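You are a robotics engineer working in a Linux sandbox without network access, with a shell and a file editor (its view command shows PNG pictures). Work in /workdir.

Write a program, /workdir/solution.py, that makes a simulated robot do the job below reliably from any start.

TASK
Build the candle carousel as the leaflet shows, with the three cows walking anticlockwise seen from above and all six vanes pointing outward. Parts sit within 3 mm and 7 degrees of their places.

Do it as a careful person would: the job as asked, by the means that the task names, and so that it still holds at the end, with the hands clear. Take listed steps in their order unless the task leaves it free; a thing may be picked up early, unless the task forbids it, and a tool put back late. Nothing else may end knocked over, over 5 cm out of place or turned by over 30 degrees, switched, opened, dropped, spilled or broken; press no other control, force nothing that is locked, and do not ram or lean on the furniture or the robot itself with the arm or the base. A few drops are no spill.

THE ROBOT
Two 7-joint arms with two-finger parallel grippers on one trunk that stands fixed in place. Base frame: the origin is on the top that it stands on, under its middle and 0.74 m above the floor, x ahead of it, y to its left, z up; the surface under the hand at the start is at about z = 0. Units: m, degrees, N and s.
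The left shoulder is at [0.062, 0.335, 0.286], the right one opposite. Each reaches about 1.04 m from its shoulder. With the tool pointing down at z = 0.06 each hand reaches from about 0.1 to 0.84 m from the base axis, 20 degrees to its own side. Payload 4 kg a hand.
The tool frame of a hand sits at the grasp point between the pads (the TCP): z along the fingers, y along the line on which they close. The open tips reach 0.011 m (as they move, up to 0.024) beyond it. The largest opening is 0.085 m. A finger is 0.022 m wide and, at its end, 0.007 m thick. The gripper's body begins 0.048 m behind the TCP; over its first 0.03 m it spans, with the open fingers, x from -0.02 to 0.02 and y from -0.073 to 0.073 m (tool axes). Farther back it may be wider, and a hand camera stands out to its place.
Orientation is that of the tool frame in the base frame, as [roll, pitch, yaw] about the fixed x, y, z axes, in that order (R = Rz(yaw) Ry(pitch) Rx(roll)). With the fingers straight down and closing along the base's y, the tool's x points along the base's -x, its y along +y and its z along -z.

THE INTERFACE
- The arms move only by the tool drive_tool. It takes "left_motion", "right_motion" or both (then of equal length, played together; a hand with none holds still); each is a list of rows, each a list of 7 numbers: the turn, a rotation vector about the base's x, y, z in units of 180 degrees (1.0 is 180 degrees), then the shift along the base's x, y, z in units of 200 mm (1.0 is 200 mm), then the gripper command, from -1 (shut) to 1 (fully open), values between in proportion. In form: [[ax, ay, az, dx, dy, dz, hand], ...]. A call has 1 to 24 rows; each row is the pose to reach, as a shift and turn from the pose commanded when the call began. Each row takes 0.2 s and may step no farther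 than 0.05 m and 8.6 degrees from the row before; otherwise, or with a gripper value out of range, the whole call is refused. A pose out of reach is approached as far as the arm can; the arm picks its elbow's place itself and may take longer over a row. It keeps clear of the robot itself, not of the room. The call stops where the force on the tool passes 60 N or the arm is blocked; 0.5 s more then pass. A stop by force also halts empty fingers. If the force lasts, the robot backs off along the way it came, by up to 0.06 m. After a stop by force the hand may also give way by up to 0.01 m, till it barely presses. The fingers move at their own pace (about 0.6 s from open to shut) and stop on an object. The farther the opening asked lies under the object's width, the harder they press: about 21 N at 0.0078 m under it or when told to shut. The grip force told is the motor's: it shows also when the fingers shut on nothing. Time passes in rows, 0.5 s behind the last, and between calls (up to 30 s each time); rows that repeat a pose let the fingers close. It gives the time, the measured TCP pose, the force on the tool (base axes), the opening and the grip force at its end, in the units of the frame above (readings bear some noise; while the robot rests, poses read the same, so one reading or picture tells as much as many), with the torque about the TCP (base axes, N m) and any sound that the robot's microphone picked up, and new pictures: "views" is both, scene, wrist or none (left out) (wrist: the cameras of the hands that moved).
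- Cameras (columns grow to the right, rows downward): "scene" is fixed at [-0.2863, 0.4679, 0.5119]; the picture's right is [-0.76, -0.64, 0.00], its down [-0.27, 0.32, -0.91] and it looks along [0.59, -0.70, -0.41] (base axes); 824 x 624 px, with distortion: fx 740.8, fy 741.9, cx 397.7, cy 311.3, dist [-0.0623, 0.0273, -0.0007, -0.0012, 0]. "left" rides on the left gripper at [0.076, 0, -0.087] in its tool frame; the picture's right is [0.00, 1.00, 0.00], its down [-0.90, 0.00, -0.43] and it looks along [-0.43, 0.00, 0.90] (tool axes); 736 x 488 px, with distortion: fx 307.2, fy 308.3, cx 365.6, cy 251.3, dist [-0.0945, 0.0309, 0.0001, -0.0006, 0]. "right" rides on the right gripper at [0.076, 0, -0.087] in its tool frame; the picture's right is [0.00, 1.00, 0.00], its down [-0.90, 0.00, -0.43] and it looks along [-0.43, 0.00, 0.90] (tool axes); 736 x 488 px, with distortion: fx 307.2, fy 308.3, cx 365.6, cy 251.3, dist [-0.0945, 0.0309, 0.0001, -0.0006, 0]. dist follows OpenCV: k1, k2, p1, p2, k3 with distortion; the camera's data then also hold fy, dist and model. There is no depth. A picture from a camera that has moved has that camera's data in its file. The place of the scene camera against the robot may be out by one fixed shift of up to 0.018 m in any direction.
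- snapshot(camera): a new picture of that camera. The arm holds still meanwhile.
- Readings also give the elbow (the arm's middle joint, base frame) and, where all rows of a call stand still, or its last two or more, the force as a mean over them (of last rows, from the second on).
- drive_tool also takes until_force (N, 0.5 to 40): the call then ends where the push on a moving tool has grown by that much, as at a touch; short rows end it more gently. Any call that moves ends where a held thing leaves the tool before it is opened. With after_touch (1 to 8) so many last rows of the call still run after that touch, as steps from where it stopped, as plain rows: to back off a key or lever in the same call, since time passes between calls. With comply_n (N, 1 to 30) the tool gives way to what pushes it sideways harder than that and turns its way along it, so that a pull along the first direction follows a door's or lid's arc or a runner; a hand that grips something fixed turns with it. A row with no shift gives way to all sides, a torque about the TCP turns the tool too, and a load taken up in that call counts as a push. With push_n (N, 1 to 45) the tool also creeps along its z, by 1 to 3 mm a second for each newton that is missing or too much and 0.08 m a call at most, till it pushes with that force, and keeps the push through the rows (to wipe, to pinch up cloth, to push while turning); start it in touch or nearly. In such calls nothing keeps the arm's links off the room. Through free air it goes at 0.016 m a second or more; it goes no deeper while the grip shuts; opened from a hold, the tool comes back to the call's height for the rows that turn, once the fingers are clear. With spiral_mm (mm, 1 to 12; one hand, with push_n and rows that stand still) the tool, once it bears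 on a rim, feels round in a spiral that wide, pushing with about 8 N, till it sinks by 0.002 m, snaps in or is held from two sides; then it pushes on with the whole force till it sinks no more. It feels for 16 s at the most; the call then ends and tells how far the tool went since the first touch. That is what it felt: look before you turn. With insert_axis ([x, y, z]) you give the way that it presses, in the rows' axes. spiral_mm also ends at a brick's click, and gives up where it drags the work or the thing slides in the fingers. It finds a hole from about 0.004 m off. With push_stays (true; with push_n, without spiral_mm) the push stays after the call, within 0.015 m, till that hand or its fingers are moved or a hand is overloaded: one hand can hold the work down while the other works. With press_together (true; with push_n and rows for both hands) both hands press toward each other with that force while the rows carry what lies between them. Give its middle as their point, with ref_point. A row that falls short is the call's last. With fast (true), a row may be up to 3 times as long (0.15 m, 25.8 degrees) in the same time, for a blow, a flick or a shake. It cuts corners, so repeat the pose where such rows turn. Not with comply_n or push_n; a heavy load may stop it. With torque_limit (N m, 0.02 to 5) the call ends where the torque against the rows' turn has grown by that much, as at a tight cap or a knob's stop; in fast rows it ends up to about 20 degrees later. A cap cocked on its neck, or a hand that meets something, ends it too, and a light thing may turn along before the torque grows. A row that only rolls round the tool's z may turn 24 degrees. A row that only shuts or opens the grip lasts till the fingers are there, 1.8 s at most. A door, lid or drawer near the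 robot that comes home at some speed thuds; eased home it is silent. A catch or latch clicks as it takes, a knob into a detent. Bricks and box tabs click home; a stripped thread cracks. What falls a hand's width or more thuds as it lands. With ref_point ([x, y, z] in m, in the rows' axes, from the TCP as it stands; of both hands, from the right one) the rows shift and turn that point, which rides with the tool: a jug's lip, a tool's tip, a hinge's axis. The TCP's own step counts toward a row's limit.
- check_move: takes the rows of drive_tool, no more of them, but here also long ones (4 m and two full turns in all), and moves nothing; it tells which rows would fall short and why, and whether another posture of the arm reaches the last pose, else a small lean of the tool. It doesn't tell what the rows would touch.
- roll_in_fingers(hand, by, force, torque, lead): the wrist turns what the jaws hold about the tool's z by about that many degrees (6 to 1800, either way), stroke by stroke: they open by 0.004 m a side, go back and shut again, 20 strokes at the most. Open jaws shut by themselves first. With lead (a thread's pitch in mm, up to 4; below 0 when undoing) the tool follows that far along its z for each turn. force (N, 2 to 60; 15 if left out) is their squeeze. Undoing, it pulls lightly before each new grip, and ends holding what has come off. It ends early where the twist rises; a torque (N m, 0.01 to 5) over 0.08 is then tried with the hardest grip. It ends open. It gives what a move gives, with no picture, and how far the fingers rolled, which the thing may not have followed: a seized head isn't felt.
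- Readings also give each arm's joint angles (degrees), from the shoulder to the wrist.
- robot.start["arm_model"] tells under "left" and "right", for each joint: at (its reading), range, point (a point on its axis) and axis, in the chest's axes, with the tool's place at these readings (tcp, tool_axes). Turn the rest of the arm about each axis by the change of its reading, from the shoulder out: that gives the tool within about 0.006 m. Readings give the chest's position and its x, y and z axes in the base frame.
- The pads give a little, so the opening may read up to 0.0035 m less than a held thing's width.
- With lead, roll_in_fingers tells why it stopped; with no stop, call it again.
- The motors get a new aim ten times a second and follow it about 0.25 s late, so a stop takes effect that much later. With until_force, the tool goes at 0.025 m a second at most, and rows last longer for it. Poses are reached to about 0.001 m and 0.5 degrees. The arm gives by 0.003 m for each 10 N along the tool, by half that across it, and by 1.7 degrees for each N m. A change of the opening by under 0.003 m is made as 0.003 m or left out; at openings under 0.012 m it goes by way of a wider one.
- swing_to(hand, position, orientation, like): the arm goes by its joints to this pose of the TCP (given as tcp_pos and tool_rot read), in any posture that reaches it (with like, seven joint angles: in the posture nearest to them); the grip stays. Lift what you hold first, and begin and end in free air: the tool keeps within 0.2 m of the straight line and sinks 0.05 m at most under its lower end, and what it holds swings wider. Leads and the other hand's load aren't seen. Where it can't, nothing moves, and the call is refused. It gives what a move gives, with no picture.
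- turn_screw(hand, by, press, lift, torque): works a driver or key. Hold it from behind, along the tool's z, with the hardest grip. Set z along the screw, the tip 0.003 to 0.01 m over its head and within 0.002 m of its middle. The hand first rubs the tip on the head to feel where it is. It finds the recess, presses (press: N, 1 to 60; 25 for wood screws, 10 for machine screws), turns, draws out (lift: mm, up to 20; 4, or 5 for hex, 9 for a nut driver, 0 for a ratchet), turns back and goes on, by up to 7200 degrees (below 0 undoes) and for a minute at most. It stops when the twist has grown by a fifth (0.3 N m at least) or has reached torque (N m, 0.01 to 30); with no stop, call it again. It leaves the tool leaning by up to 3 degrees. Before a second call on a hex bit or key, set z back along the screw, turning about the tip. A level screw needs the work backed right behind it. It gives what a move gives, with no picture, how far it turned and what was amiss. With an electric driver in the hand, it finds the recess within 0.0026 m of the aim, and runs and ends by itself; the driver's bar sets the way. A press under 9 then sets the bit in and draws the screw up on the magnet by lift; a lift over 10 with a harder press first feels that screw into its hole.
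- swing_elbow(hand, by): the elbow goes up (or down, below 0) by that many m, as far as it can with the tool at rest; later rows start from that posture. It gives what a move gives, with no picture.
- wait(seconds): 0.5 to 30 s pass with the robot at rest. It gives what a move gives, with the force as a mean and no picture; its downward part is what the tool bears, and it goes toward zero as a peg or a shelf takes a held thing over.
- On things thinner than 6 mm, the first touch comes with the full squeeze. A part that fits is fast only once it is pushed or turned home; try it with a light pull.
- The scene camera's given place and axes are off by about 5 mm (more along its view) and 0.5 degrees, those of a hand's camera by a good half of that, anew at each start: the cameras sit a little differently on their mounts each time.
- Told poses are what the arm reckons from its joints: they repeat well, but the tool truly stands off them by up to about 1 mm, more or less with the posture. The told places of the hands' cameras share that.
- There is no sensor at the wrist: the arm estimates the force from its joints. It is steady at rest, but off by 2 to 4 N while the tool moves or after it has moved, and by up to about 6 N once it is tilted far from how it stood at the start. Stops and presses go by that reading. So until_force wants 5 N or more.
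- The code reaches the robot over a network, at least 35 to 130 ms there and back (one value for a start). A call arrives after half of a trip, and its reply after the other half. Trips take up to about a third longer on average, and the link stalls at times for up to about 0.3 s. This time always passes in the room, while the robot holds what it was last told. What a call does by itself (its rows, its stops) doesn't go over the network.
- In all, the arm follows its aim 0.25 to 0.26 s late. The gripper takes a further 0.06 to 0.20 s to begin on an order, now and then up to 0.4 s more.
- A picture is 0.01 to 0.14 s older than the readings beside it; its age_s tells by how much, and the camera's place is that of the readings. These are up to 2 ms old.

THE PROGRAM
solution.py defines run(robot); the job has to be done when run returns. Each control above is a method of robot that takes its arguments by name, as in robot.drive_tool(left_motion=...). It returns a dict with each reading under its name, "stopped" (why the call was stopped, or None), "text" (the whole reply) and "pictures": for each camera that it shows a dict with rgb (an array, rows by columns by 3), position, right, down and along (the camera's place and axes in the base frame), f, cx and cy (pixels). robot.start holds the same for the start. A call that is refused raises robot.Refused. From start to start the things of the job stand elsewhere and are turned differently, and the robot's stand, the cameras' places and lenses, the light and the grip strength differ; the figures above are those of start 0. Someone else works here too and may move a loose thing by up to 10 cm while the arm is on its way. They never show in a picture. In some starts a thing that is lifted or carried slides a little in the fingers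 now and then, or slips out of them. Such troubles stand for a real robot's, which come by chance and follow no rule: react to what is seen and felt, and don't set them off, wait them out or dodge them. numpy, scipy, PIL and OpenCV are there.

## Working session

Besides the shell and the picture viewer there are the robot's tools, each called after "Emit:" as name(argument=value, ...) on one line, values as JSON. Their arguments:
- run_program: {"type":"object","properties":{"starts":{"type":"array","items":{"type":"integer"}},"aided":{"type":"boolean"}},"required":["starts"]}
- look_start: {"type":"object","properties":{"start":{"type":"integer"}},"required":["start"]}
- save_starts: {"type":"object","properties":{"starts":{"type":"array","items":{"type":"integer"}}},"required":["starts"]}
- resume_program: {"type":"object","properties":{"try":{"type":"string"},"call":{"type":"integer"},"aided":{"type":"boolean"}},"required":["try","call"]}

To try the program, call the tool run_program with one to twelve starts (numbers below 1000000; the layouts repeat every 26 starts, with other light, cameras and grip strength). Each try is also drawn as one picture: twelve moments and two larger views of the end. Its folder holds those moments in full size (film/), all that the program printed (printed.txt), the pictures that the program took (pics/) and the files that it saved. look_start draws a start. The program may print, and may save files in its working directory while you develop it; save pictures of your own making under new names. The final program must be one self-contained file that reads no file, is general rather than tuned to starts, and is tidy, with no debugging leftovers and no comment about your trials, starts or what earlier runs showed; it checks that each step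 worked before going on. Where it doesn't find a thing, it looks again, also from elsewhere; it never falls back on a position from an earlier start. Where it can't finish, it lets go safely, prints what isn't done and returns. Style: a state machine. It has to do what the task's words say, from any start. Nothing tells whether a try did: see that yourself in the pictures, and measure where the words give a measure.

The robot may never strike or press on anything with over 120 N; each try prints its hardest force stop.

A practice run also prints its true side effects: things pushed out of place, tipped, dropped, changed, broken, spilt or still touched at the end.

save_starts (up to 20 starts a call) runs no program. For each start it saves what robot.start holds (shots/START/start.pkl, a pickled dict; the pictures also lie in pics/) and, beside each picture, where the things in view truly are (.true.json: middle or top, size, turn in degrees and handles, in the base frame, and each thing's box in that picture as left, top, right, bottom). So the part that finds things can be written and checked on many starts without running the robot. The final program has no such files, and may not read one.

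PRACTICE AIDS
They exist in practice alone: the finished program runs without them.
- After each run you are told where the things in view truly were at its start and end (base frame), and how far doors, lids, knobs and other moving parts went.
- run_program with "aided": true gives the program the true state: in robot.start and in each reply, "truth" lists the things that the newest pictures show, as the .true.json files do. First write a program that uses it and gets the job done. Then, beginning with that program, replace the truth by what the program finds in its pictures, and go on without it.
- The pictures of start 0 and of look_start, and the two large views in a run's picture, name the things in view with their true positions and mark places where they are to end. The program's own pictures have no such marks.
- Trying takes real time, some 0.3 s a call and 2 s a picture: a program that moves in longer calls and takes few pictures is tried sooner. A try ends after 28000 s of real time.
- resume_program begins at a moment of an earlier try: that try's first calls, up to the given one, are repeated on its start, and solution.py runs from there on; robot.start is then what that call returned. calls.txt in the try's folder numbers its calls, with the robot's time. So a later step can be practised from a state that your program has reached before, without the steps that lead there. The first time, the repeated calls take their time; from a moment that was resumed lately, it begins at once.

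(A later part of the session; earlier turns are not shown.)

Emit:
run_program(starts=[151,153,134,140,135,152,130,132,133,142,146,154])

```text
start 151: the program ran to its end; ended at 1993 s after 1199 calls; force stops 0; side effects: none; picture: runs/022_start151/film.png
truly, at the start (base frame, m): carousel base middle [0.282, -0.08, 0.009], turned -90.0 degrees; carousel platter middle [0.184, 0.087, 0.093], turned -71.0 degrees; wooden cow middle [0.228, -0.255, 0.02], turned 22.0 degrees; wooden cow middle [0.256, -0.322, 0.02], turned 28.0 degrees; wooden cow middle [0.451, -0.371, 0.02], turned -171.0 degrees; carousel pillar middle [0.454, -0.265, 0.082], turned -95.0 degrees; carousel candle middle [0.307, -0.314, 0.045], turned -88.0 degrees; carousel pillar middle [0.45, -0.321, 0.082], turned -95.0 degrees; carousel candle middle [0.367, -0.311, 0.045], turned -88.0 degrees; carousel crossbar middle [0.321, 0.142, 0.006], turned -94.0 degrees; carousel hub middle [0.13, -0.06, 0.013], turned -176.0 degrees; carousel vane middle [0.383, 0.239, 0.007], turned 168.0 degrees; carousel vane middle [0.401, 0.174, 0.01], turned 11.0 degrees; carousel vane middle [0.362, -0.156, 0.009], turned -141.0 degrees; carousel vane middle [0.484, 0.232, 0.01], turned 86.0 degrees; carousel vane middle [0.184, -0.192, 0.01], turned -176.0 degrees
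truly, at the end (base frame, m): carousel base middle [0.282, -0.08, 0.009], turned -90.0 degrees; carousel platter middle [0.282, -0.08, 0.087], turned -90.0 degrees; wooden cow middle [0.298, -0.106, 0.044], turned 30.0 degrees; wooden cow middle [0.251, -0.081, 0.044], turned -90.0 degrees; wooden cow middle [0.296, -0.052, 0.044], turned 150.0 degrees; carousel pillar middle [0.282, -0.149, 0.076], turned -65.0 degrees; carousel candle middle [0.213, -0.08, 0.039], turned -88.0 degrees; carousel pillar middle [0.282, -0.011, 0.076], turned 178.0 degrees; carousel candle middle [0.351, -0.08, 0.039], turned -59.0 degrees; carousel crossbar middle [0.283, -0.08, 0.139], turned 90.0 degrees; carousel hub middle [0.282, -0.08, 0.167], turned -150.0 degrees; carousel vane middle [0.282, -0.133, 0.183], turned -90.0 degrees; carousel vane middle [0.236, -0.054, 0.183], turned 150.0 degrees; carousel vane middle [0.328, -0.054, 0.183], turned 30.0 degrees; carousel vane middle [0.282, -0.027, 0.183], turned 90.0 degrees; carousel vane middle [0.236, -0.107, 0.183], turned -150.0 degrees
The carousel is built.

start 153: the program ran to its end; ended at 1915 s after 1141 calls; force stops 0; side effects: none; picture: runs/022_start153/film.png
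truly, at the start (base frame, m): carousel base middle [0.282, -0.18, 0.009], turned -90.0 degrees; carousel platter middle [0.183, 0.087, 0.091], turned -7.0 degrees; wooden cow middle [0.281, -0.437, 0.02], turned -17.0 degrees; wooden cow middle [0.519, -0.445, 0.02], turned 121.0 degrees; wooden cow middle [0.165, -0.089, 0.02], turned 178.0 degrees; carousel pillar middle [0.449, -0.33, 0.082], turned -95.0 degrees; carousel candle middle [0.297, -0.398, 0.045], turned -90.0 degrees; carousel pillar middle [0.444, -0.386, 0.082], turned -95.0 degrees; carousel candle middle [0.357, -0.398, 0.045], turned -90.0 degrees; carousel crossbar middle [0.328, 0.015, 0.006], turned 97.0 degrees; carousel hub middle [0.041, -0.155, 0.013], turned -107.0 degrees; carousel vane middle [0.428, -0.016, 0.029], turned 173.0 degrees; carousel vane middle [0.437, -0.076, 0.029], turned 179.0 degrees; carousel vane middle [0.206, -0.227, 0.014], turned 2.0 degrees; carousel vane middle [0.32, -0.112, 0.023], turned 179.0 degrees; carousel vane middle [0.445, -0.493, 0.01], turned -124.0 degrees
truly, at the end (base frame, m): carousel base middle [0.282, -0.18, 0.009], turned -90.0 degrees; carousel platter middle [0.281, -0.181, 0.087], turned -29.0 degrees; wooden cow middle [0.267, -0.208, 0.044], turned -29.0 degrees; wooden cow middle [0.312, -0.179, 0.044], turned 92.0 degrees; carousel candle middle [0.213, -0.181, 0.039], turned 0.0 degrees; carousel candle middle [0.351, -0.181, 0.039], turned -29.0 degrees; carousel crossbar middle [0.282, -0.18, 0.139], turned 90.0 degrees; carousel hub middle [0.281, -0.18, 0.167], turned -88.0 degrees; carousel vane middle [0.328, -0.206, 0.183], turned -28.0 degrees; carousel vane middle [0.28, -0.127, 0.183], turned 92.0 degrees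; carousel vane middle [0.236, -0.208, 0.183], turned -148.0 degrees; carousel vane middle [0.235, -0.155, 0.183], turned 152.0 degrees; carousel vane middle [0.327, -0.153, 0.183], turned 32.0 degrees; carousel vane middle [0.283, -0.233, 0.183], turned -88.0 degrees
Setback: the platter has shifted in the fingers.
The carousel is built.

start 134: the program ran to its end; ended at 4278 s after 2232 calls; force stops 0; side effects: none; picture: runs/022_start134/film.png
truly, at the start (base frame, m): carousel base middle [0.232, -0.13, 0.009], turned -90.0 degrees; carousel platter middle [0.171, 0.128, 0.083], turned 139.0 degrees; wooden cow middle [0.131, -0.234, 0.007], turned -51.0 degrees; wooden cow middle [0.152, -0.278, 0.02], turned -28.0 degrees; wooden cow middle [0.307, -0.236, 0.007], turned 78.0 degrees; carousel pillar middle [0.39, -0.344, 0.082], turned -100.0 degrees; carousel candle middle [0.237, -0.367, 0.045], turned -91.0 degrees; carousel pillar middle [0.38, -0.4, 0.082], turned -100.0 degrees; carousel candle middle [0.297, -0.369, 0.045], turned -91.0 degrees; carousel crossbar middle [0.303, 0.14, 0.006], turned -107.0 degrees; carousel hub middle [0.081, -0.143, 0.013], turned -141.0 degrees; carousel vane middle [0.413, 0.152, 0.01], turned 164.0 degrees; carousel vane middle [0.304, 0.139, 0.017], turned 0.0 degrees; carousel vane middle [0.33, 0.097, 0.023], turned -17.0 degrees; carousel vane middle [0.394, -0.096, 0.029], turned 0.0 degrees; carousel vane middle [0.302, -0.033, 0.01], turned -12.0 degrees
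truly, at the end (base frame, m): carousel base middle [0.232, -0.131, 0.009], turned -90.0 degrees; carousel platter middle [0.232, -0.131, 0.087], turned 90.0 degrees; wooden cow middle [0.263, -0.13, 0.044], turned 90.0 degrees; wooden cow middle [0.217, -0.158, 0.044], turned -31.0 degrees; carousel pillar middle [0.232, -0.062, 0.076], turned -131.0 degrees; carousel candle middle [0.301, -0.131, 0.039], turned 178.0 degrees; carousel pillar middle [0.232, -0.2, 0.076], turned 84.0 degrees; carousel candle middle [0.163, -0.131, 0.039], turned -93.0 degrees; carousel crossbar middle [0.232, -0.131, 0.139], turned -90.0 degrees; carousel hub middle [0.232, -0.131, 0.167], turned -150.0 degrees; carousel vane middle [0.187, -0.104, 0.184], turned 150.0 degrees; carousel vane middle [0.233, -0.078, 0.182], turned 90.0 degrees; carousel vane middle [0.279, -0.157, 0.182], turned -30.0 degrees; carousel vane middle [0.279, -0.104, 0.181], turned 30.0 degrees; carousel vane middle [0.233, -0.184, 0.184], turned -90.0 degrees; carousel vane middle [0.199, -0.48, 0.01], turned -19.0 degrees
Setback: the left hand met something.
Setback: the right hand met something.
Setback: the vane is not where it was expected.
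Setback: the left hand is not clear of the things round it.
Setback: the vane is not where it was expected.
Setback: the vane is not where it was expected.
Setback: drive_tool was refused: row 1 steps farther than a row can; nothing moved.
Setback: the vane is not where it was expected.
Setback: the vane is not where it was expected.
Setback: the right arm did not get where it was sent.
Not built in: 1 x vane

start 140: the program ran to its end; ended at 2162 s after 1314 calls; force stops 0; side effects: none; picture: runs/022_start140/film.png
truly, at the start (base frame, m): carousel base middle [0.258, -0.196, 0.009], turned -88.0 degrees; carousel platter middle [0.297, -0.027, 0.088], turned 29.0 degrees; wooden cow middle [0.157, -0.249, 0.02], turned 175.0 degrees; wooden cow middle [0.449, -0.498, 0.02], turned -120.0 degrees; wooden cow middle [0.513, -0.452, 0.02], turned -147.0 degrees; carousel pillar middle [0.444, -0.363, 0.082], turned -84.0 degrees; carousel candle middle [0.297, -0.398, 0.045], turned -90.0 degrees; carousel pillar middle [0.45, -0.419, 0.082], turned -84.0 degrees; carousel candle middle [0.357, -0.398, 0.045], turned -90.0 degrees; carousel crossbar middle [0.335, 0.026, 0.006], turned -96.0 degrees; carousel hub middle [0.086, -0.075, 0.013], turned 27.0 degrees; carousel vane middle [0.478, 0.107, 0.01], turned 159.0 degrees; carousel vane middle [0.221, 0.109, 0.017], turned 139.0 degrees; carousel vane middle [0.413, -0.049, 0.029], turned -37.0 degrees; carousel vane middle [0.444, -0.146, 0.029], turned 0.0 degrees; carousel vane middle [0.334, -0.206, 0.023], turned 121.0 degrees
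truly, at the end (base frame, m): carousel base middle [0.258, -0.196, 0.009], turned -88.0 degrees; carousel platter middle [0.258, -0.196, 0.087], turned 30.0 degrees; wooden cow middle [0.273, -0.169, 0.044], turned 150.0 degrees; wooden cow middle [0.275, -0.222, 0.044], turned 30.0 degrees; wooden cow middle [0.228, -0.197, 0.044], turned -89.0 degrees; carousel pillar middle [0.256, -0.127, 0.076], turned 8.0 degrees; carousel candle middle [0.19, -0.199, 0.039], turned -28.0 degrees; carousel candle middle [0.327, -0.194, 0.039], turned 65.0 degrees; carousel crossbar middle [0.259, -0.197, 0.139], turned -88.0 degrees; carousel hub middle [0.259, -0.196, 0.167], turned 153.0 degrees; carousel vane middle [0.214, -0.226, 0.183], turned -147.0 degrees; carousel vane middle [0.211, -0.173, 0.183], turned 153.0 degrees; carousel vane middle [0.261, -0.249, 0.183], turned -87.0 degrees; carousel vane middle [0.303, -0.168, 0.183], turned 33.0 degrees; carousel vane middle [0.306, -0.22, 0.183], turned -27.0 degrees; carousel vane middle [0.256, -0.144, 0.183], turned 93.0 degrees
Setback: the left hand met something.
Setback: the vane is not where it was expected.
The carousel is built.

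start 135: the program ran to its end; ended at 1701 s after 1075 calls; force stops 0; side effects: none; picture: runs/022_start135/film.png
truly, at the start (base frame, m): carousel base middle [0.282, -0.08, 0.009], turned -90.0 degrees; carousel platter middle [0.117, 0.162, 0.077], turned -116.0 degrees; wooden cow middle [0.229, -0.302, 0.02], turned -143.0 degrees; wooden cow middle [0.473, -0.385, 0.02], turned -128.0 degrees; wooden cow middle [0.194, -0.121, 0.02], turned 118.0 degrees; carousel pillar middle [0.434, -0.251, 0.082], turned -88.0 degrees; carousel candle middle [0.297, -0.298, 0.045], turned -90.0 degrees; carousel pillar middle [0.436, -0.306, 0.082], turned -88.0 degrees; carousel candle middle [0.357, -0.298, 0.045], turned -90.0 degrees; carousel crossbar middle [0.337, 0.163, 0.006], turned -102.0 degrees; carousel vane middle [0.462, 0.2, 0.01], turned -164.0 degrees; carousel vane middle [0.252, -0.034, 0.023], turned -77.0 degrees; carousel vane middle [0.444, 0.016, 0.029], turned 0.0 degrees; carousel vane middle [0.443, -0.047, 0.029], turned 0.0 degrees; carousel vane middle [0.421, -0.152, 0.029], turned 15.0 degrees; carousel vane middle [0.332, 0.042, 0.01], turned 135.0 degrees
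truly, at the end (base frame, m): carousel base middle [0.282, -0.08, 0.009], turned -90.0 degrees; carousel platter middle [0.282, -0.08, 0.087], turned 30.0 degrees; wooden cow middle [0.251, -0.081, 0.044], turned -91.0 degrees; wooden cow middle [0.297, -0.053, 0.044], turned 150.0 degrees; wooden cow middle [0.298, -0.107, 0.044], turned 30.0 degrees; carousel pillar middle [0.282, -0.149, 0.076], turned -88.0 degrees; carousel candle middle [0.213, -0.08, 0.039], turned -120.0 degrees; carousel pillar middle [0.282, -0.011, 0.076], turned -27.0 degrees; carousel candle middle [0.351, -0.08, 0.039], turned -34.0 degrees; carousel crossbar middle [0.283, -0.081, 0.139], turned -90.0 degrees; carousel hub middle [0.282, -0.08, 0.167], turned -149.0 degrees; carousel vane middle [0.283, -0.133, 0.183], turned -89.0 degrees; carousel vane middle [0.328, -0.053, 0.183], turned 31.0 degrees; carousel vane middle [0.236, -0.107, 0.183], turned -149.0 degrees; carousel vane middle [0.328, -0.106, 0.183], turned -29.0 degrees; carousel vane middle [0.281, -0.027, 0.183], turned 91.0 degrees
Setback: the candle does not sit in its place.
The carousel is built.

start 152: the program ran to its end; ended at 2084 s after 1238 calls; force stops 0; side effects: none; picture: runs/022_start152/film.png
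truly, at the start (base frame, m): carousel base middle [0.282, -0.08, 0.009], turned -90.0 degrees; carousel platter middle [0.127, 0.206, 0.079], turned -130.0 degrees; wooden cow middle [0.139, 0.023, 0.02], turned -93.0 degrees; wooden cow middle [0.45, -0.367, 0.02], turned 5.0 degrees; wooden cow middle [0.347, -0.336, 0.02], turned 166.0 degrees; carousel pillar middle [0.441, -0.26, 0.082], turned -93.0 degrees; carousel candle middle [0.297, -0.298, 0.045], turned -90.0 degrees; carousel pillar middle [0.438, -0.315, 0.082], turned -93.0 degrees; carousel candle middle [0.357, -0.298, 0.045], turned -90.0 degrees; carousel crossbar middle [0.249, 0.042, 0.006], turned 2.0 degrees; carousel hub middle [0.304, 0.129, 0.013], turned 34.0 degrees; carousel vane middle [0.512, 0.21, 0.01], turned 84.0 degrees; carousel vane middle [0.314, -0.171, 0.011], turned 20.0 degrees; carousel vane middle [0.162, -0.121, 0.009], turned -78.0 degrees; carousel vane middle [0.311, -0.022, 0.023], turned -122.0 degrees; carousel vane middle [0.434, -0.026, 0.029], turned -162.0 degrees
truly, at the end (base frame, m): carousel base middle [0.282, -0.08, 0.009], turned -90.0 degrees; carousel platter middle [0.282, -0.08, 0.087], turned -92.0 degrees; wooden cow middle [0.298, -0.054, 0.044], turned 148.0 degrees; wooden cow middle [0.251, -0.08, 0.044], turned -92.0 degrees; wooden cow middle [0.297, -0.107, 0.044], turned 28.0 degrees; carousel pillar middle [0.282, -0.149, 0.076], turned -56.0 degrees; carousel candle middle [0.351, -0.08, 0.039], turned -120.0 degrees; carousel pillar middle [0.282, -0.011, 0.076], turned 25.0 degrees; carousel candle middle [0.213, -0.08, 0.039], turned -62.0 degrees; carousel crossbar middle [0.282, -0.08, 0.139], turned 90.0 degrees; carousel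 hub middle [0.282, -0.08, 0.167], turned 29.0 degrees; carousel vane middle [0.237, -0.053, 0.183], turned 149.0 degrees; carousel vane middle [0.283, -0.027, 0.183], turned 89.0 degrees; carousel vane middle [0.329, -0.055, 0.183], turned 29.0 degrees; carousel vane middle [0.281, -0.133, 0.183], turned -91.0 degrees; carousel vane middle [0.236, -0.106, 0.183], turned -151.0 degrees
The carousel is built.

start 130: the program ran to its end; ended at 1799 s after 1102 calls; force stops 0; side effects: none; picture: runs/022_start130/film.png
truly, at the start (base frame, m): carousel base middle [0.292, -0.096, 0.009], turned -92.0 degrees; carousel platter middle [0.295, 0.171, 0.084], turned -106.0 degrees; wooden cow middle [0.391, -0.397, 0.02], turned 27.0 degrees; wooden cow middle [0.168, -0.295, 0.016], turned -176.0 degrees; wooden cow middle [0.353, 0.017, 0.007], turned -49.0 degrees; carousel pillar middle [0.41, -0.244, 0.082], turned -90.0 degrees; carousel candle middle [0.233, -0.302, 0.045], turned -90.0 degrees; carousel pillar middle [0.41, -0.3, 0.082], turned -90.0 degrees; carousel candle middle [0.293, -0.302, 0.045], turned -90.0 degrees; carousel crossbar middle [0.338, 0.145, 0.006], turned -80.0 degrees; carousel hub middle [0.106, -0.078, 0.013], turned -100.0 degrees; carousel vane middle [0.444, 0.142, 0.029], turned 0.0 degrees; carousel vane middle [0.426, 0.218, 0.01], turned -169.0 degrees; carousel vane middle [0.439, -0.034, 0.029], turned -169.0 degrees; carousel vane middle [0.183, -0.119, 0.01], turned 76.0 degrees; carousel vane middle [0.443, -0.11, 0.029], turned 0.0 degrees
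truly, at the end (base frame, m): carousel base middle [0.292, -0.096, 0.009], turned -92.0 degrees; carousel platter middle [0.292, -0.097, 0.087], turned -153.0 degrees; wooden cow middle [0.278, -0.07, 0.044], turned -153.0 degrees; wooden cow middle [0.277, -0.123, 0.044], turned -33.0 degrees; wooden cow middle [0.323, -0.097, 0.044], turned 88.0 degrees; carousel pillar middle [0.289, -0.165, 0.076], turned -62.0 degrees; carousel candle middle [0.223, -0.094, 0.039], turned -63.0 degrees; carousel pillar middle [0.295, -0.028, 0.076], turned -125.0 degrees; carousel candle middle [0.361, -0.099, 0.039], turned -32.0 degrees; carousel crossbar middle [0.292, -0.097, 0.139], turned -92.0 degrees; carousel hub middle [0.292, -0.096, 0.167], turned -94.0 degrees; carousel vane middle [0.34, -0.073, 0.183], turned 26.0 degrees; carousel vane middle [0.245, -0.12, 0.183], turned -154.0 degrees; carousel vane middle [0.248, -0.067, 0.183], turned 146.0 degrees; carousel vane middle [0.289, -0.149, 0.183], turned -94.0 degrees; carousel vane middle [0.336, -0.126, 0.183], turned -34.0 degrees
The carousel is built.

start 132: the program ran to its end; ended at 1767 s after 1132 calls; force stops 0; side effects: none; picture: runs/022_start132/film.png
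truly, at the start (base frame, m): carousel base middle [0.298, -0.084, 0.009], turned -90.0 degrees; carousel platter middle [0.32, 0.219, 0.079], turned -78.0 degrees; wooden cow middle [0.112, -0.01, 0.02], turned -64.0 degrees; wooden cow middle [0.246, -0.184, 0.02], turned 108.0 degrees; wooden cow middle [0.139, -0.078, 0.02], turned 38.0 degrees; carousel pillar middle [0.412, -0.253, 0.082], turned -77.0 degrees; carousel candle middle [0.274, -0.343, 0.045], turned -91.0 degrees; carousel pillar middle [0.425, -0.308, 0.082], turned -77.0 degrees; carousel candle middle [0.334, -0.344, 0.045], turned -91.0 degrees; carousel crossbar middle [0.331, 0.111, 0.006], turned -91.0 degrees; carousel hub middle [0.177, 0.02, 0.013], turned -90.0 degrees; carousel vane middle [0.137, 0.09, 0.01], turned -49.0 degrees; carousel vane middle [0.42, 0.06, 0.029], turned -22.0 degrees; carousel vane middle [0.472, 0.202, 0.01], turned -84.0 degrees; carousel vane middle [0.187, -0.076, 0.009], turned -95.0 degrees; carousel vane middle [0.113, -0.137, 0.01], turned 144.0 degrees
truly, at the end (base frame, m): carousel base middle [0.298, -0.084, 0.009], turned -90.0 degrees; carousel platter middle [0.298, -0.084, 0.087], turned -89.0 degrees; wooden cow middle [0.312, -0.056, 0.044], turned 150.0 degrees; wooden cow middle [0.315, -0.11, 0.044], turned 31.0 degrees; wooden cow middle [0.267, -0.085, 0.044], turned -90.0 degrees; carousel pillar middle [0.299, -0.153, 0.076], turned -108.0 degrees; carousel candle middle [0.229, -0.084, 0.039], turned -90.0 degrees; carousel pillar middle [0.298, -0.015, 0.076], turned 104.0 degrees; carousel candle middle [0.367, -0.083, 0.039], turned -31.0 degrees; carousel crossbar middle [0.298, -0.084, 0.139], turned -89.0 degrees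; carousel hub middle [0.298, -0.084, 0.167], turned -31.0 degrees; carousel vane middle [0.344, -0.058, 0.183], turned 29.0 degrees; carousel vane middle [0.343, -0.111, 0.183], turned -31.0 degrees; carousel vane middle [0.253, -0.056, 0.183], turned 149.0 degrees; carousel vane middle [0.299, -0.031, 0.183], turned 89.0 degrees; carousel vane middle [0.252, -0.11, 0.183], turned -151.0 degrees
The carousel is built.

start 133: the program ran to its end; ended at 2066 s after 1343 calls; force stops 0; side effects: none; picture: runs/022_start133/film.png
truly, at the start (base frame, m): carousel base middle [0.282, -0.18, 0.009], turned -90.0 degrees; carousel platter middle [0.309, 0.099, 0.081], turned -80.0 degrees; wooden cow middle [0.149, -0.29, 0.02], turned 122.0 degrees; wooden cow middle [0.224, -0.444, 0.02], turned -13.0 degrees; wooden cow middle [0.17, -0.18, 0.02], turned 48.0 degrees; carousel pillar middle [0.438, -0.389, 0.082], turned -90.0 degrees; carousel candle middle [0.297, -0.398, 0.045], turned -90.0 degrees; carousel pillar middle [0.438, -0.445, 0.082], turned -90.0 degrees; carousel candle middle [0.357, -0.398, 0.045], turned -90.0 degrees; carousel crossbar middle [0.335, 0.02, 0.006], turned -88.0 degrees; carousel hub middle [0.082, -0.139, 0.013], turned -36.0 degrees; carousel vane middle [0.416, -0.01, 0.029], turned -15.0 degrees; carousel vane middle [0.442, 0.093, 0.01], turned -21.0 degrees; carousel vane middle [0.289, -0.087, 0.014], turned -98.0 degrees; carousel vane middle [0.451, -0.122, 0.029], turned 118.0 degrees; carousel vane middle [0.345, -0.456, 0.01], turned 180.0 degrees
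truly, at the end (base frame, m): carousel base middle [0.282, -0.179, 0.009], turned -90.0 degrees; carousel platter middle [0.282, -0.179, 0.087], turned -150.0 degrees; wooden cow middle [0.312, -0.179, 0.044], turned 90.0 degrees; wooden cow middle [0.265, -0.153, 0.044], turned -151.0 degrees; wooden cow middle [0.267, -0.207, 0.044], turned -30.0 degrees; carousel pillar middle [0.282, -0.11, 0.076], turned -152.0 degrees; carousel candle middle [0.213, -0.179, 0.039], turned -64.0 degrees; carousel pillar middle [0.282, -0.248, 0.076], turned -59.0 degrees; carousel candle middle [0.351, -0.179, 0.039], turned -120.0 degrees; carousel crossbar middle [0.282, -0.179, 0.139], turned -90.0 degrees; carousel hub middle [0.282, -0.179, 0.167], turned 31.0 degrees; carousel vane middle [0.328, -0.205, 0.183], turned -29.0 degrees; carousel vane middle [0.327, -0.152, 0.183], turned 31.0 degrees; carousel vane middle [0.235, -0.154, 0.183], turned 151.0 degrees; carousel vane middle [0.281, -0.126, 0.183], turned 91.0 degrees; carousel vane middle [0.237, -0.207, 0.183], turned -149.0 degrees
Setback: the candle does not go in.
Setback: the right arm did not get where it was sent.
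Setback: the right arm did not get where it was sent.
The carousel is built.

start 142: the program ran to its end; ended at 1914 s after 1187 calls; force stops 0; side effects: none; picture: runs/022_start142/film.png
truly, at the start (base frame, m): carousel base middle [0.282, -0.098, 0.009], turned -94.0 degrees; carousel platter middle [0.109, 0.18, 0.076], turned 53.0 degrees; wooden cow middle [0.261, 0.046, 0.02], turned -24.0 degrees; wooden cow middle [0.264, -0.361, 0.02], turned -63.0 degrees; wooden cow middle [0.158, -0.05, 0.02], turned 80.0 degrees; carousel pillar middle [0.415, -0.246, 0.082], turned -126.0 degrees; carousel candle middle [0.227, -0.319, 0.045], turned -84.0 degrees; carousel pillar middle [0.381, -0.291, 0.082], turned -126.0 degrees; carousel candle middle [0.287, -0.314, 0.045], turned -84.0 degrees; carousel crossbar middle [0.343, 0.146, 0.006], turned -79.0 degrees; carousel hub middle [0.088, -0.126, 0.013], turned 158.0 degrees; carousel vane middle [0.354, 0.165, 0.011], turned 170.0 degrees; carousel vane middle [0.347, -0.03, 0.019], turned -106.0 degrees; carousel vane middle [0.156, 0.035, 0.01], turned 170.0 degrees; carousel vane middle [0.203, -0.149, 0.011], turned 93.0 degrees; carousel vane middle [0.321, -0.152, 0.023], turned 122.0 degrees
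truly, at the end (base frame, m): carousel base middle [0.282, -0.098, 0.009], turned -94.0 degrees; carousel platter middle [0.283, -0.098, 0.087], turned 87.0 degrees; wooden cow middle [0.268, -0.071, 0.044], turned -153.0 degrees; wooden cow middle [0.266, -0.124, 0.044], turned -33.0 degrees; wooden cow middle [0.314, -0.099, 0.044], turned 87.0 degrees; carousel pillar middle [0.278, -0.166, 0.076], turned -130.0 degrees; carousel candle middle [0.351, -0.102, 0.039], turned -29.0 degrees; carousel pillar middle [0.287, -0.029, 0.076], turned -160.0 degrees; carousel candle middle [0.214, -0.094, 0.039], turned -119.0 degrees; carousel crossbar middle [0.283, -0.098, 0.139], turned 86.0 degrees; carousel hub middle [0.283, -0.098, 0.167], turned -153.0 degrees; carousel vane middle [0.238, -0.069, 0.183], turned 147.0 degrees; carousel vane middle [0.235, -0.122, 0.183], turned -153.0 degrees; carousel vane middle [0.279, -0.151, 0.183], turned -93.0 degrees; carousel vane middle [0.327, -0.127, 0.183], turned -33.0 degrees; carousel vane middle [0.286, -0.045, 0.183], turned 87.0 degrees
The carousel is built.

start 146: the program ran to its end; ended at 1914 s after 1204 calls; force stops 0; side effects: none; picture: runs/022_start146/film.png
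truly, at the start (base frame, m): carousel base middle [0.282, -0.08, 0.009], turned -90.0 degrees; carousel platter middle [0.277, 0.199, 0.082], turned -3.0 degrees; wooden cow middle [0.244, -0.248, 0.02], turned -89.0 degrees; wooden cow middle [0.307, -0.176, 0.02], turned -155.0 degrees; wooden cow middle [0.428, -0.369, 0.02], turned 17.0 degrees; carousel pillar middle [0.436, -0.239, 0.082], turned -83.0 degrees; carousel candle middle [0.297, -0.298, 0.045], turned -90.0 degrees; carousel pillar middle [0.442, -0.295, 0.082], turned -83.0 degrees; carousel candle middle [0.357, -0.298, 0.045], turned -90.0 degrees; carousel crossbar middle [0.448, 0.222, 0.006], turned -8.0 degrees; carousel hub middle [0.124, -0.065, 0.013], turned -115.0 degrees; carousel vane middle [0.359, 0.178, 0.01], turned 73.0 degrees; carousel vane middle [0.451, 0.196, 0.013], turned -48.0 degrees; carousel vane middle [0.325, -0.003, 0.014], turned -159.0 degrees; carousel vane middle [0.176, -0.137, 0.009], turned 98.0 degrees; carousel vane middle [0.384, -0.12, 0.018], turned 32.0 degrees
truly, at the end (base frame, m): carousel base middle [0.282, -0.08, 0.009], turned -90.0 degrees; carousel platter middle [0.282, -0.08, 0.087], turned -31.0 degrees; wooden cow middle [0.313, -0.08, 0.044], turned 89.0 degrees; wooden cow middle [0.266, -0.054, 0.044], turned -150.0 degrees; wooden cow middle [0.267, -0.107, 0.044], turned -30.0 degrees; carousel pillar middle [0.282, -0.149, 0.076], turned 3.0 degrees; carousel candle middle [0.351, -0.08, 0.039], turned -120.0 degrees; carousel pillar middle [0.282, -0.011, 0.076], turned -145.0 degrees; carousel candle middle [0.213, -0.08, 0.039], turned -90.0 degrees; carousel crossbar middle [0.282, -0.08, 0.139], turned 90.0 degrees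; carousel hub middle [0.282, -0.08, 0.167], turned -89.0 degrees; carousel vane middle [0.281, -0.027, 0.183], turned 91.0 degrees; carousel vane middle [0.328, -0.053, 0.183], turned 31.0 degrees; carousel vane middle [0.283, -0.133, 0.183], turned -89.0 degrees; carousel vane middle [0.328, -0.106, 0.183], turned -29.0 degrees; carousel vane middle [0.236, -0.054, 0.183], turned 151.0 degrees
The carousel is built.

start 154: the program ran to its end; ended at 1684 s after 1114 calls; force stops 0; side effects: none; picture: runs/022_start154/film.png
truly, at the start (base frame, m): carousel base middle [0.276, -0.087, 0.009], turned -90.0 degrees; carousel platter middle [0.129, 0.121, 0.079], turned 77.0 degrees; wooden cow middle [0.201, -0.168, 0.02], turned -160.0 degrees; wooden cow middle [0.246, -0.369, 0.02], turned 111.0 degrees; wooden cow middle [0.206, 0.021, 0.02], turned 2.0 degrees; carousel pillar middle [0.445, -0.249, 0.082], turned -80.0 degrees; carousel candle middle [0.308, -0.309, 0.045], turned -87.0 degrees; carousel pillar middle [0.456, -0.304, 0.082], turned -80.0 degrees; carousel candle middle [0.368, -0.306, 0.045], turned -87.0 degrees; carousel crossbar middle [0.34, 0.117, 0.006], turned -93.0 degrees; carousel hub middle [0.098, 0.005, 0.013], turned 20.0 degrees; carousel vane middle [0.407, 0.225, 0.01], turned 163.0 degrees; carousel vane middle [0.373, 0.085, 0.023], turned -12.0 degrees; carousel vane middle [0.383, -0.084, 0.009], turned -98.0 degrees; carousel vane middle [0.443, -0.047, 0.029], turned 0.0 degrees; carousel vane middle [0.497, 0.199, 0.01], turned 98.0 degrees
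truly, at the end (base frame, m): carousel base middle [0.276, -0.087, 0.009], turned -90.0 degrees; carousel platter middle [0.276, -0.087, 0.087], turned 90.0 degrees; wooden cow middle [0.261, -0.114, 0.044], turned -30.0 degrees; wooden cow middle [0.26, -0.061, 0.044], turned -149.0 degrees; wooden cow middle [0.307, -0.085, 0.044], turned 90.0 degrees; carousel pillar middle [0.276, -0.156, 0.076], turned -80.0 degrees; carousel candle middle [0.345, -0.086, 0.039], turned 2.0 degrees; carousel pillar middle [0.276, -0.018, 0.076], turned -109.0 degrees; carousel candle middle [0.207, -0.087, 0.039], turned 65.0 degrees; carousel crossbar middle [0.277, -0.087, 0.139], turned -90.0 degrees; carousel hub middle [0.276, -0.087, 0.167], turned 30.0 degrees; carousel vane middle [0.322, -0.06, 0.183], turned 30.0 degrees; carousel vane middle [0.23, -0.113, 0.183], turned -150.0 degrees; carousel vane middle [0.276, -0.14, 0.183], turned -90.0 degrees; carousel vane middle [0.322, -0.113, 0.183], turned -30.0 degrees; carousel vane middle [0.23, -0.06, 0.183], turned 150.0 degrees
Setback: the vane slipped in the left hand.
The carousel is built.
```

```bash
cd /workdir && export OPENBLAS_NUM_THREADS=1 && timeout 500 python3 dev/ends.py 022; ls runs/022_start134 | head; wc -l runs/022_start134/calls.txt; head -5 runs/022_start134/calls.txt; ls runs/022_start134/pics | wc -l; cat dev/ends.py
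```

```text
calls.txt
film
film.png
pics
printed.txt
solution.py
2224 runs/022_start134/calls.txt
1 2.5 s swing_to
2 4.8 s swing_to
3 6.9 s swing_to
4 7.0 s snapshot
5 9.7 s swing_to
1190
# montage: the finished carousel in the last wrist picture that sees it best, per start
import sys;exec(open('/workdir/dev/lib.py').read())
tiles=[]
for d in sorted(glob.glob(f'/workdir/runs/{sys.argv[1]}_start*'),key=lambda d:int(d.split('start')[1])):
    fs=sorted(glob.glob(d+'/pics/*.png'),key=lambda f:int(os.path.basename(f).split('_')[0]))[-15:]
    best=None
    for f in fs:
        p=load_pic(f);im=p['rgb'].astype(int);red=((im[...,0]>1.9*im[...,1])&(im[...,0]>90)).astype('u1')
        c=np.array([.28,-.11,.18]);uv,z=proj(p,c[None]);
        n,lab,st,cen=cv2.connectedComponentsWithStats(cv2.dilate(red,np.ones((9,9),'u1')))
        for k in range(1,n):
            u,v=cen[k];q=onplane(p,(u,v),.18)
            if norm((q-c)[:2])<.1:
                s=-norm(np.array([u-368,(v-200)*1.5]))+st[k,4]/20
                if best is None or s>best[0]: best=(s,p,int(u),int(v),norm(q-np.array(p['position'])))
    _,p,u,v,dist=best;h=int(307*.125/dist);im=cv2.copyMakeBorder(p['rgb'],h,h,h,h,0)[v:v+2*h,u:u+2*h]
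    im=cv2.resize((255*(im/255)**.75).astype('u1'),(330,330),interpolation=cv2.INTER_CUBIC);cv2.putText(im,d.split('start')[1],(5,22),0,.7,(0,255,255),2);tiles.append(im)
tiles+=[tiles[0]*0]*(-len(tiles)%4)
cv2.imwrite('/workdir/tmp/ends.png',np.vstack([np.hstack(tiles[i:i+4]) for i in range(0,len(tiles),4)])[:,:,::-1])
```

View /workdir/runs/022_start134/film.png

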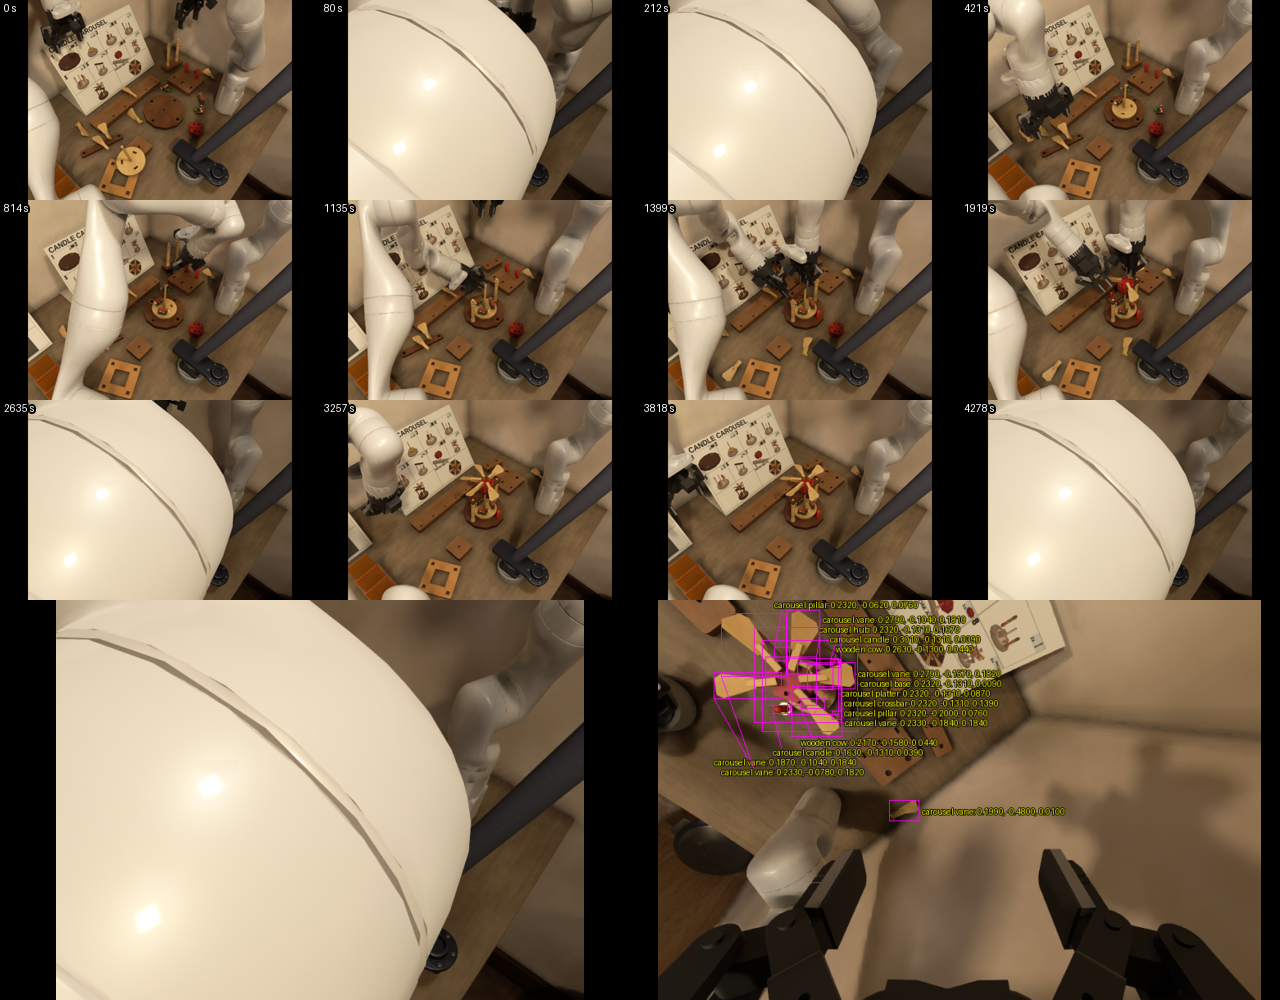

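View /workdir/tmp/ends.png

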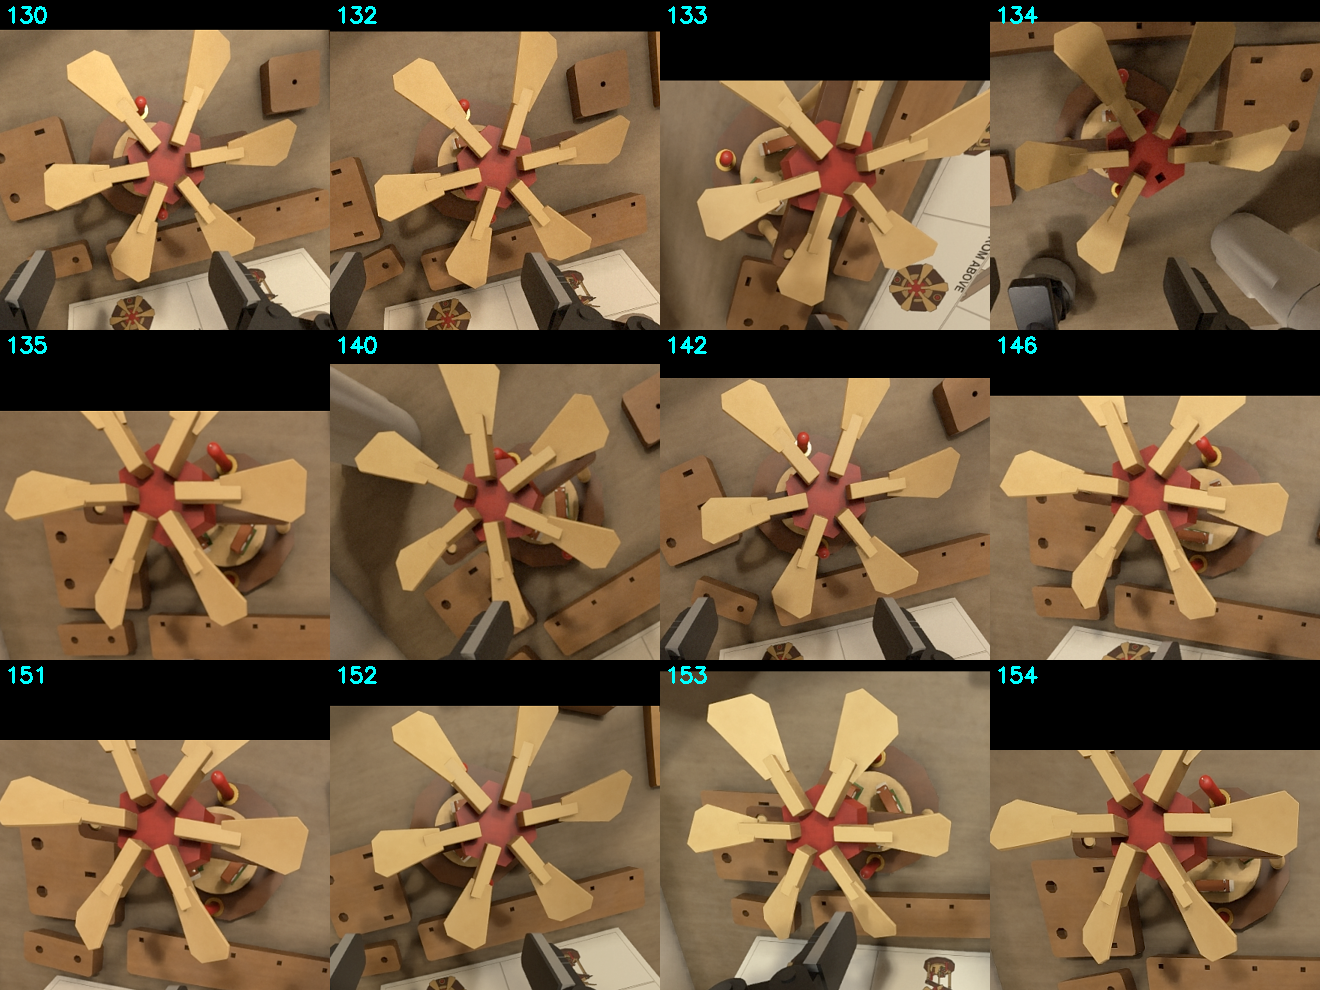

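```bash
cd /workdir && cat dev/replay.py; cat runs/022_start134/printed.txt | head -30; sed -n 1400,1440p runs/022_start134/calls.txt; ls runs/022_start134/pics | sed -n 1,6p; cat runs/022_start134/pics/$(ls runs/022_start134/pics | grep json | tail -1)
```

```text
# replay helpers: builder(run,n) from a saved state, views_between(b,run,lo,hi)
import os,sys
__name__='x';exec(open('/workdir/dev/t_fake.py').read().split("Hand.look=")[0]);exec(open('/workdir/dev/draw.py').read())
def builder(run,n):
    d=pickle.load(open(f'/workdir/runs/{run}/state{n:04d}.pkl','rb'))
    class R: start=dict(load_start(0),**d['reading'])
    b=_B[0]=Builder(R);restore(b,d)
    for h in b.hands:
        for m in snaps(run):
            s=pickle.load(open(f'/workdir/runs/{run}/snap{m:04d}.pkl','rb'))
            if s['side']==h.side:
                l=Lens(s['picture']);l.offset,l.table_tone=h.lens.offset,h.lens.table_tone;h.lens=l;break
    return b
def views_between(b,run,lo,hi):
    vs=[]
    for m in snaps(run):
        if lo<m<=hi:
            d=pickle.load(open(f'/workdir/runs/{run}/snap{m:04d}.pkl','rb'));b.link.reading.update(d['reading'])
            b.link.call=lambda *a,**k:{'pictures':{d['side']:d['picture']}}
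            vs.append(b.hands[int(d['side']=='right')].look());vs[-1].n=m
    return vs
def listing(sc):
    for t in sc.things:
        seat=[SEATS.index(s) for s,p in sc.built.items() if p is t]
        if t.kind in PARTS or t.kind is BASE: print(f'  {t.kind.name:9s}',t.middle*1e3,'up',t.place[2,:3],f'yaw {np.degrees(np.arctan2(t.place[1,0],t.place[0,0])):.0f} s{t.support:.2f} c{t.cover:.2f}',seat)
def at_snap(run,n,count=2):
    """builder and views as they were when snapshot n (the last of count) was taken"""
    d=pickle.load(open(f'/workdir/runs/{run}/snap{n:04d}.pkl','rb'))
    class R: start=dict(load_start(0),**d['reading'])
    b=_B[0]=Builder(R);restore(b,d['state']);vs=[]
    for m in range(n-count+1,n+1):
        s=pickle.load(open(f'/workdir/runs/{run}/snap{m:04d}.pkl','rb'));h=b.hands[int(s['side']=='right')]
        l=Lens(s['picture']);l.offset,l.table_tone=h.lens.offset,h.lens.table_tone;h.lens=l
        b.link.call=lambda *a,**k:{'pictures':{s['side']:s['picture']}};vs.append(h.look());vs[-1].age=s['picture'].get('age_s')
    return b,vs
Setback: the left hand met something.
Setback: the right hand met something.
Setback: the vane is not where it was expected.
Setback: the left hand is not clear of the things round it.
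Setback: the vane is not where it was expected.
Setback: the vane is not where it was expected.
Setback: drive_tool was refused: row 1 steps farther than a row can; nothing moved.
Setback: the vane is not where it was expected.
Setback: the vane is not where it was expected.
Setback: the right arm did not get where it was sent.
Not built in: 1 x vane
1400 2268.2 s drive_tool
1401 2271.9 s drive_tool
1402 2272.1 s snapshot
1403 2278.7 s swing_to
1404 2281.3 s swing_to
1405 2283.9 s swing_to
1406 2286.2 s swing_to
1407 2289.1 s swing_to
1408 2291.3 s swing_to
1409 2293.4 s drive_tool
1410 2293.5 s snapshot
1411 2304.3 s drive_tool
1412 2305.5 s swing_to
1413 2307.1 s swing_to
1414 2307.1 s snapshot
1415 2308.6 s drive_tool
1416 2311.2 s drive_tool
1417 2312.0 s drive_tool
1418 2312.7 s drive_tool
1419 2313.5 s drive_tool
1420 2314.3 s drive_tool
1421 2318.3 s drive_tool
1422 2320.0 s drive_tool
1423 2320.1 s snapshot
1424 2323.7 s swing_to
1425 2326.2 s swing_to
1426 2327.4 s drive_tool
1427 2327.5 s snapshot
1428 2337.8 s drive_tool
1429 2339.2 s swing_to
1430 2339.2 s snapshot
1431 2340.7 s drive_tool
1432 2343.3 s drive_tool
1433 2344.1 s drive_tool
1434 2344.8 s drive_tool
1435 2350.2 s drive_tool
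1436 2352.7 s drive_tool
1437 2355.2 s drive_tool
1438 2355.3 s snapshot
1439 2362.1 s swing_to
1440 2364.7 s swing_to
000_left.json
000_left.png
000_right.json
000_right.png
000_scene.json
000_scene.png
{"position": [0.3135, -0.2366, 0.2353], "right": [-0.2987, 0.6788, 0.6708], "down": [0.9337, 0.3532, 0.0584], "along": [-0.1974, 0.6437, -0.7393], "f": 307.2, "cx": 365.6, "cy": 251.3, "fy": 308.3, "dist": [-0.0945, 0.0309, 0.0001, -0.0006, 0], "model": "radial", "age_s": 0.025}
```

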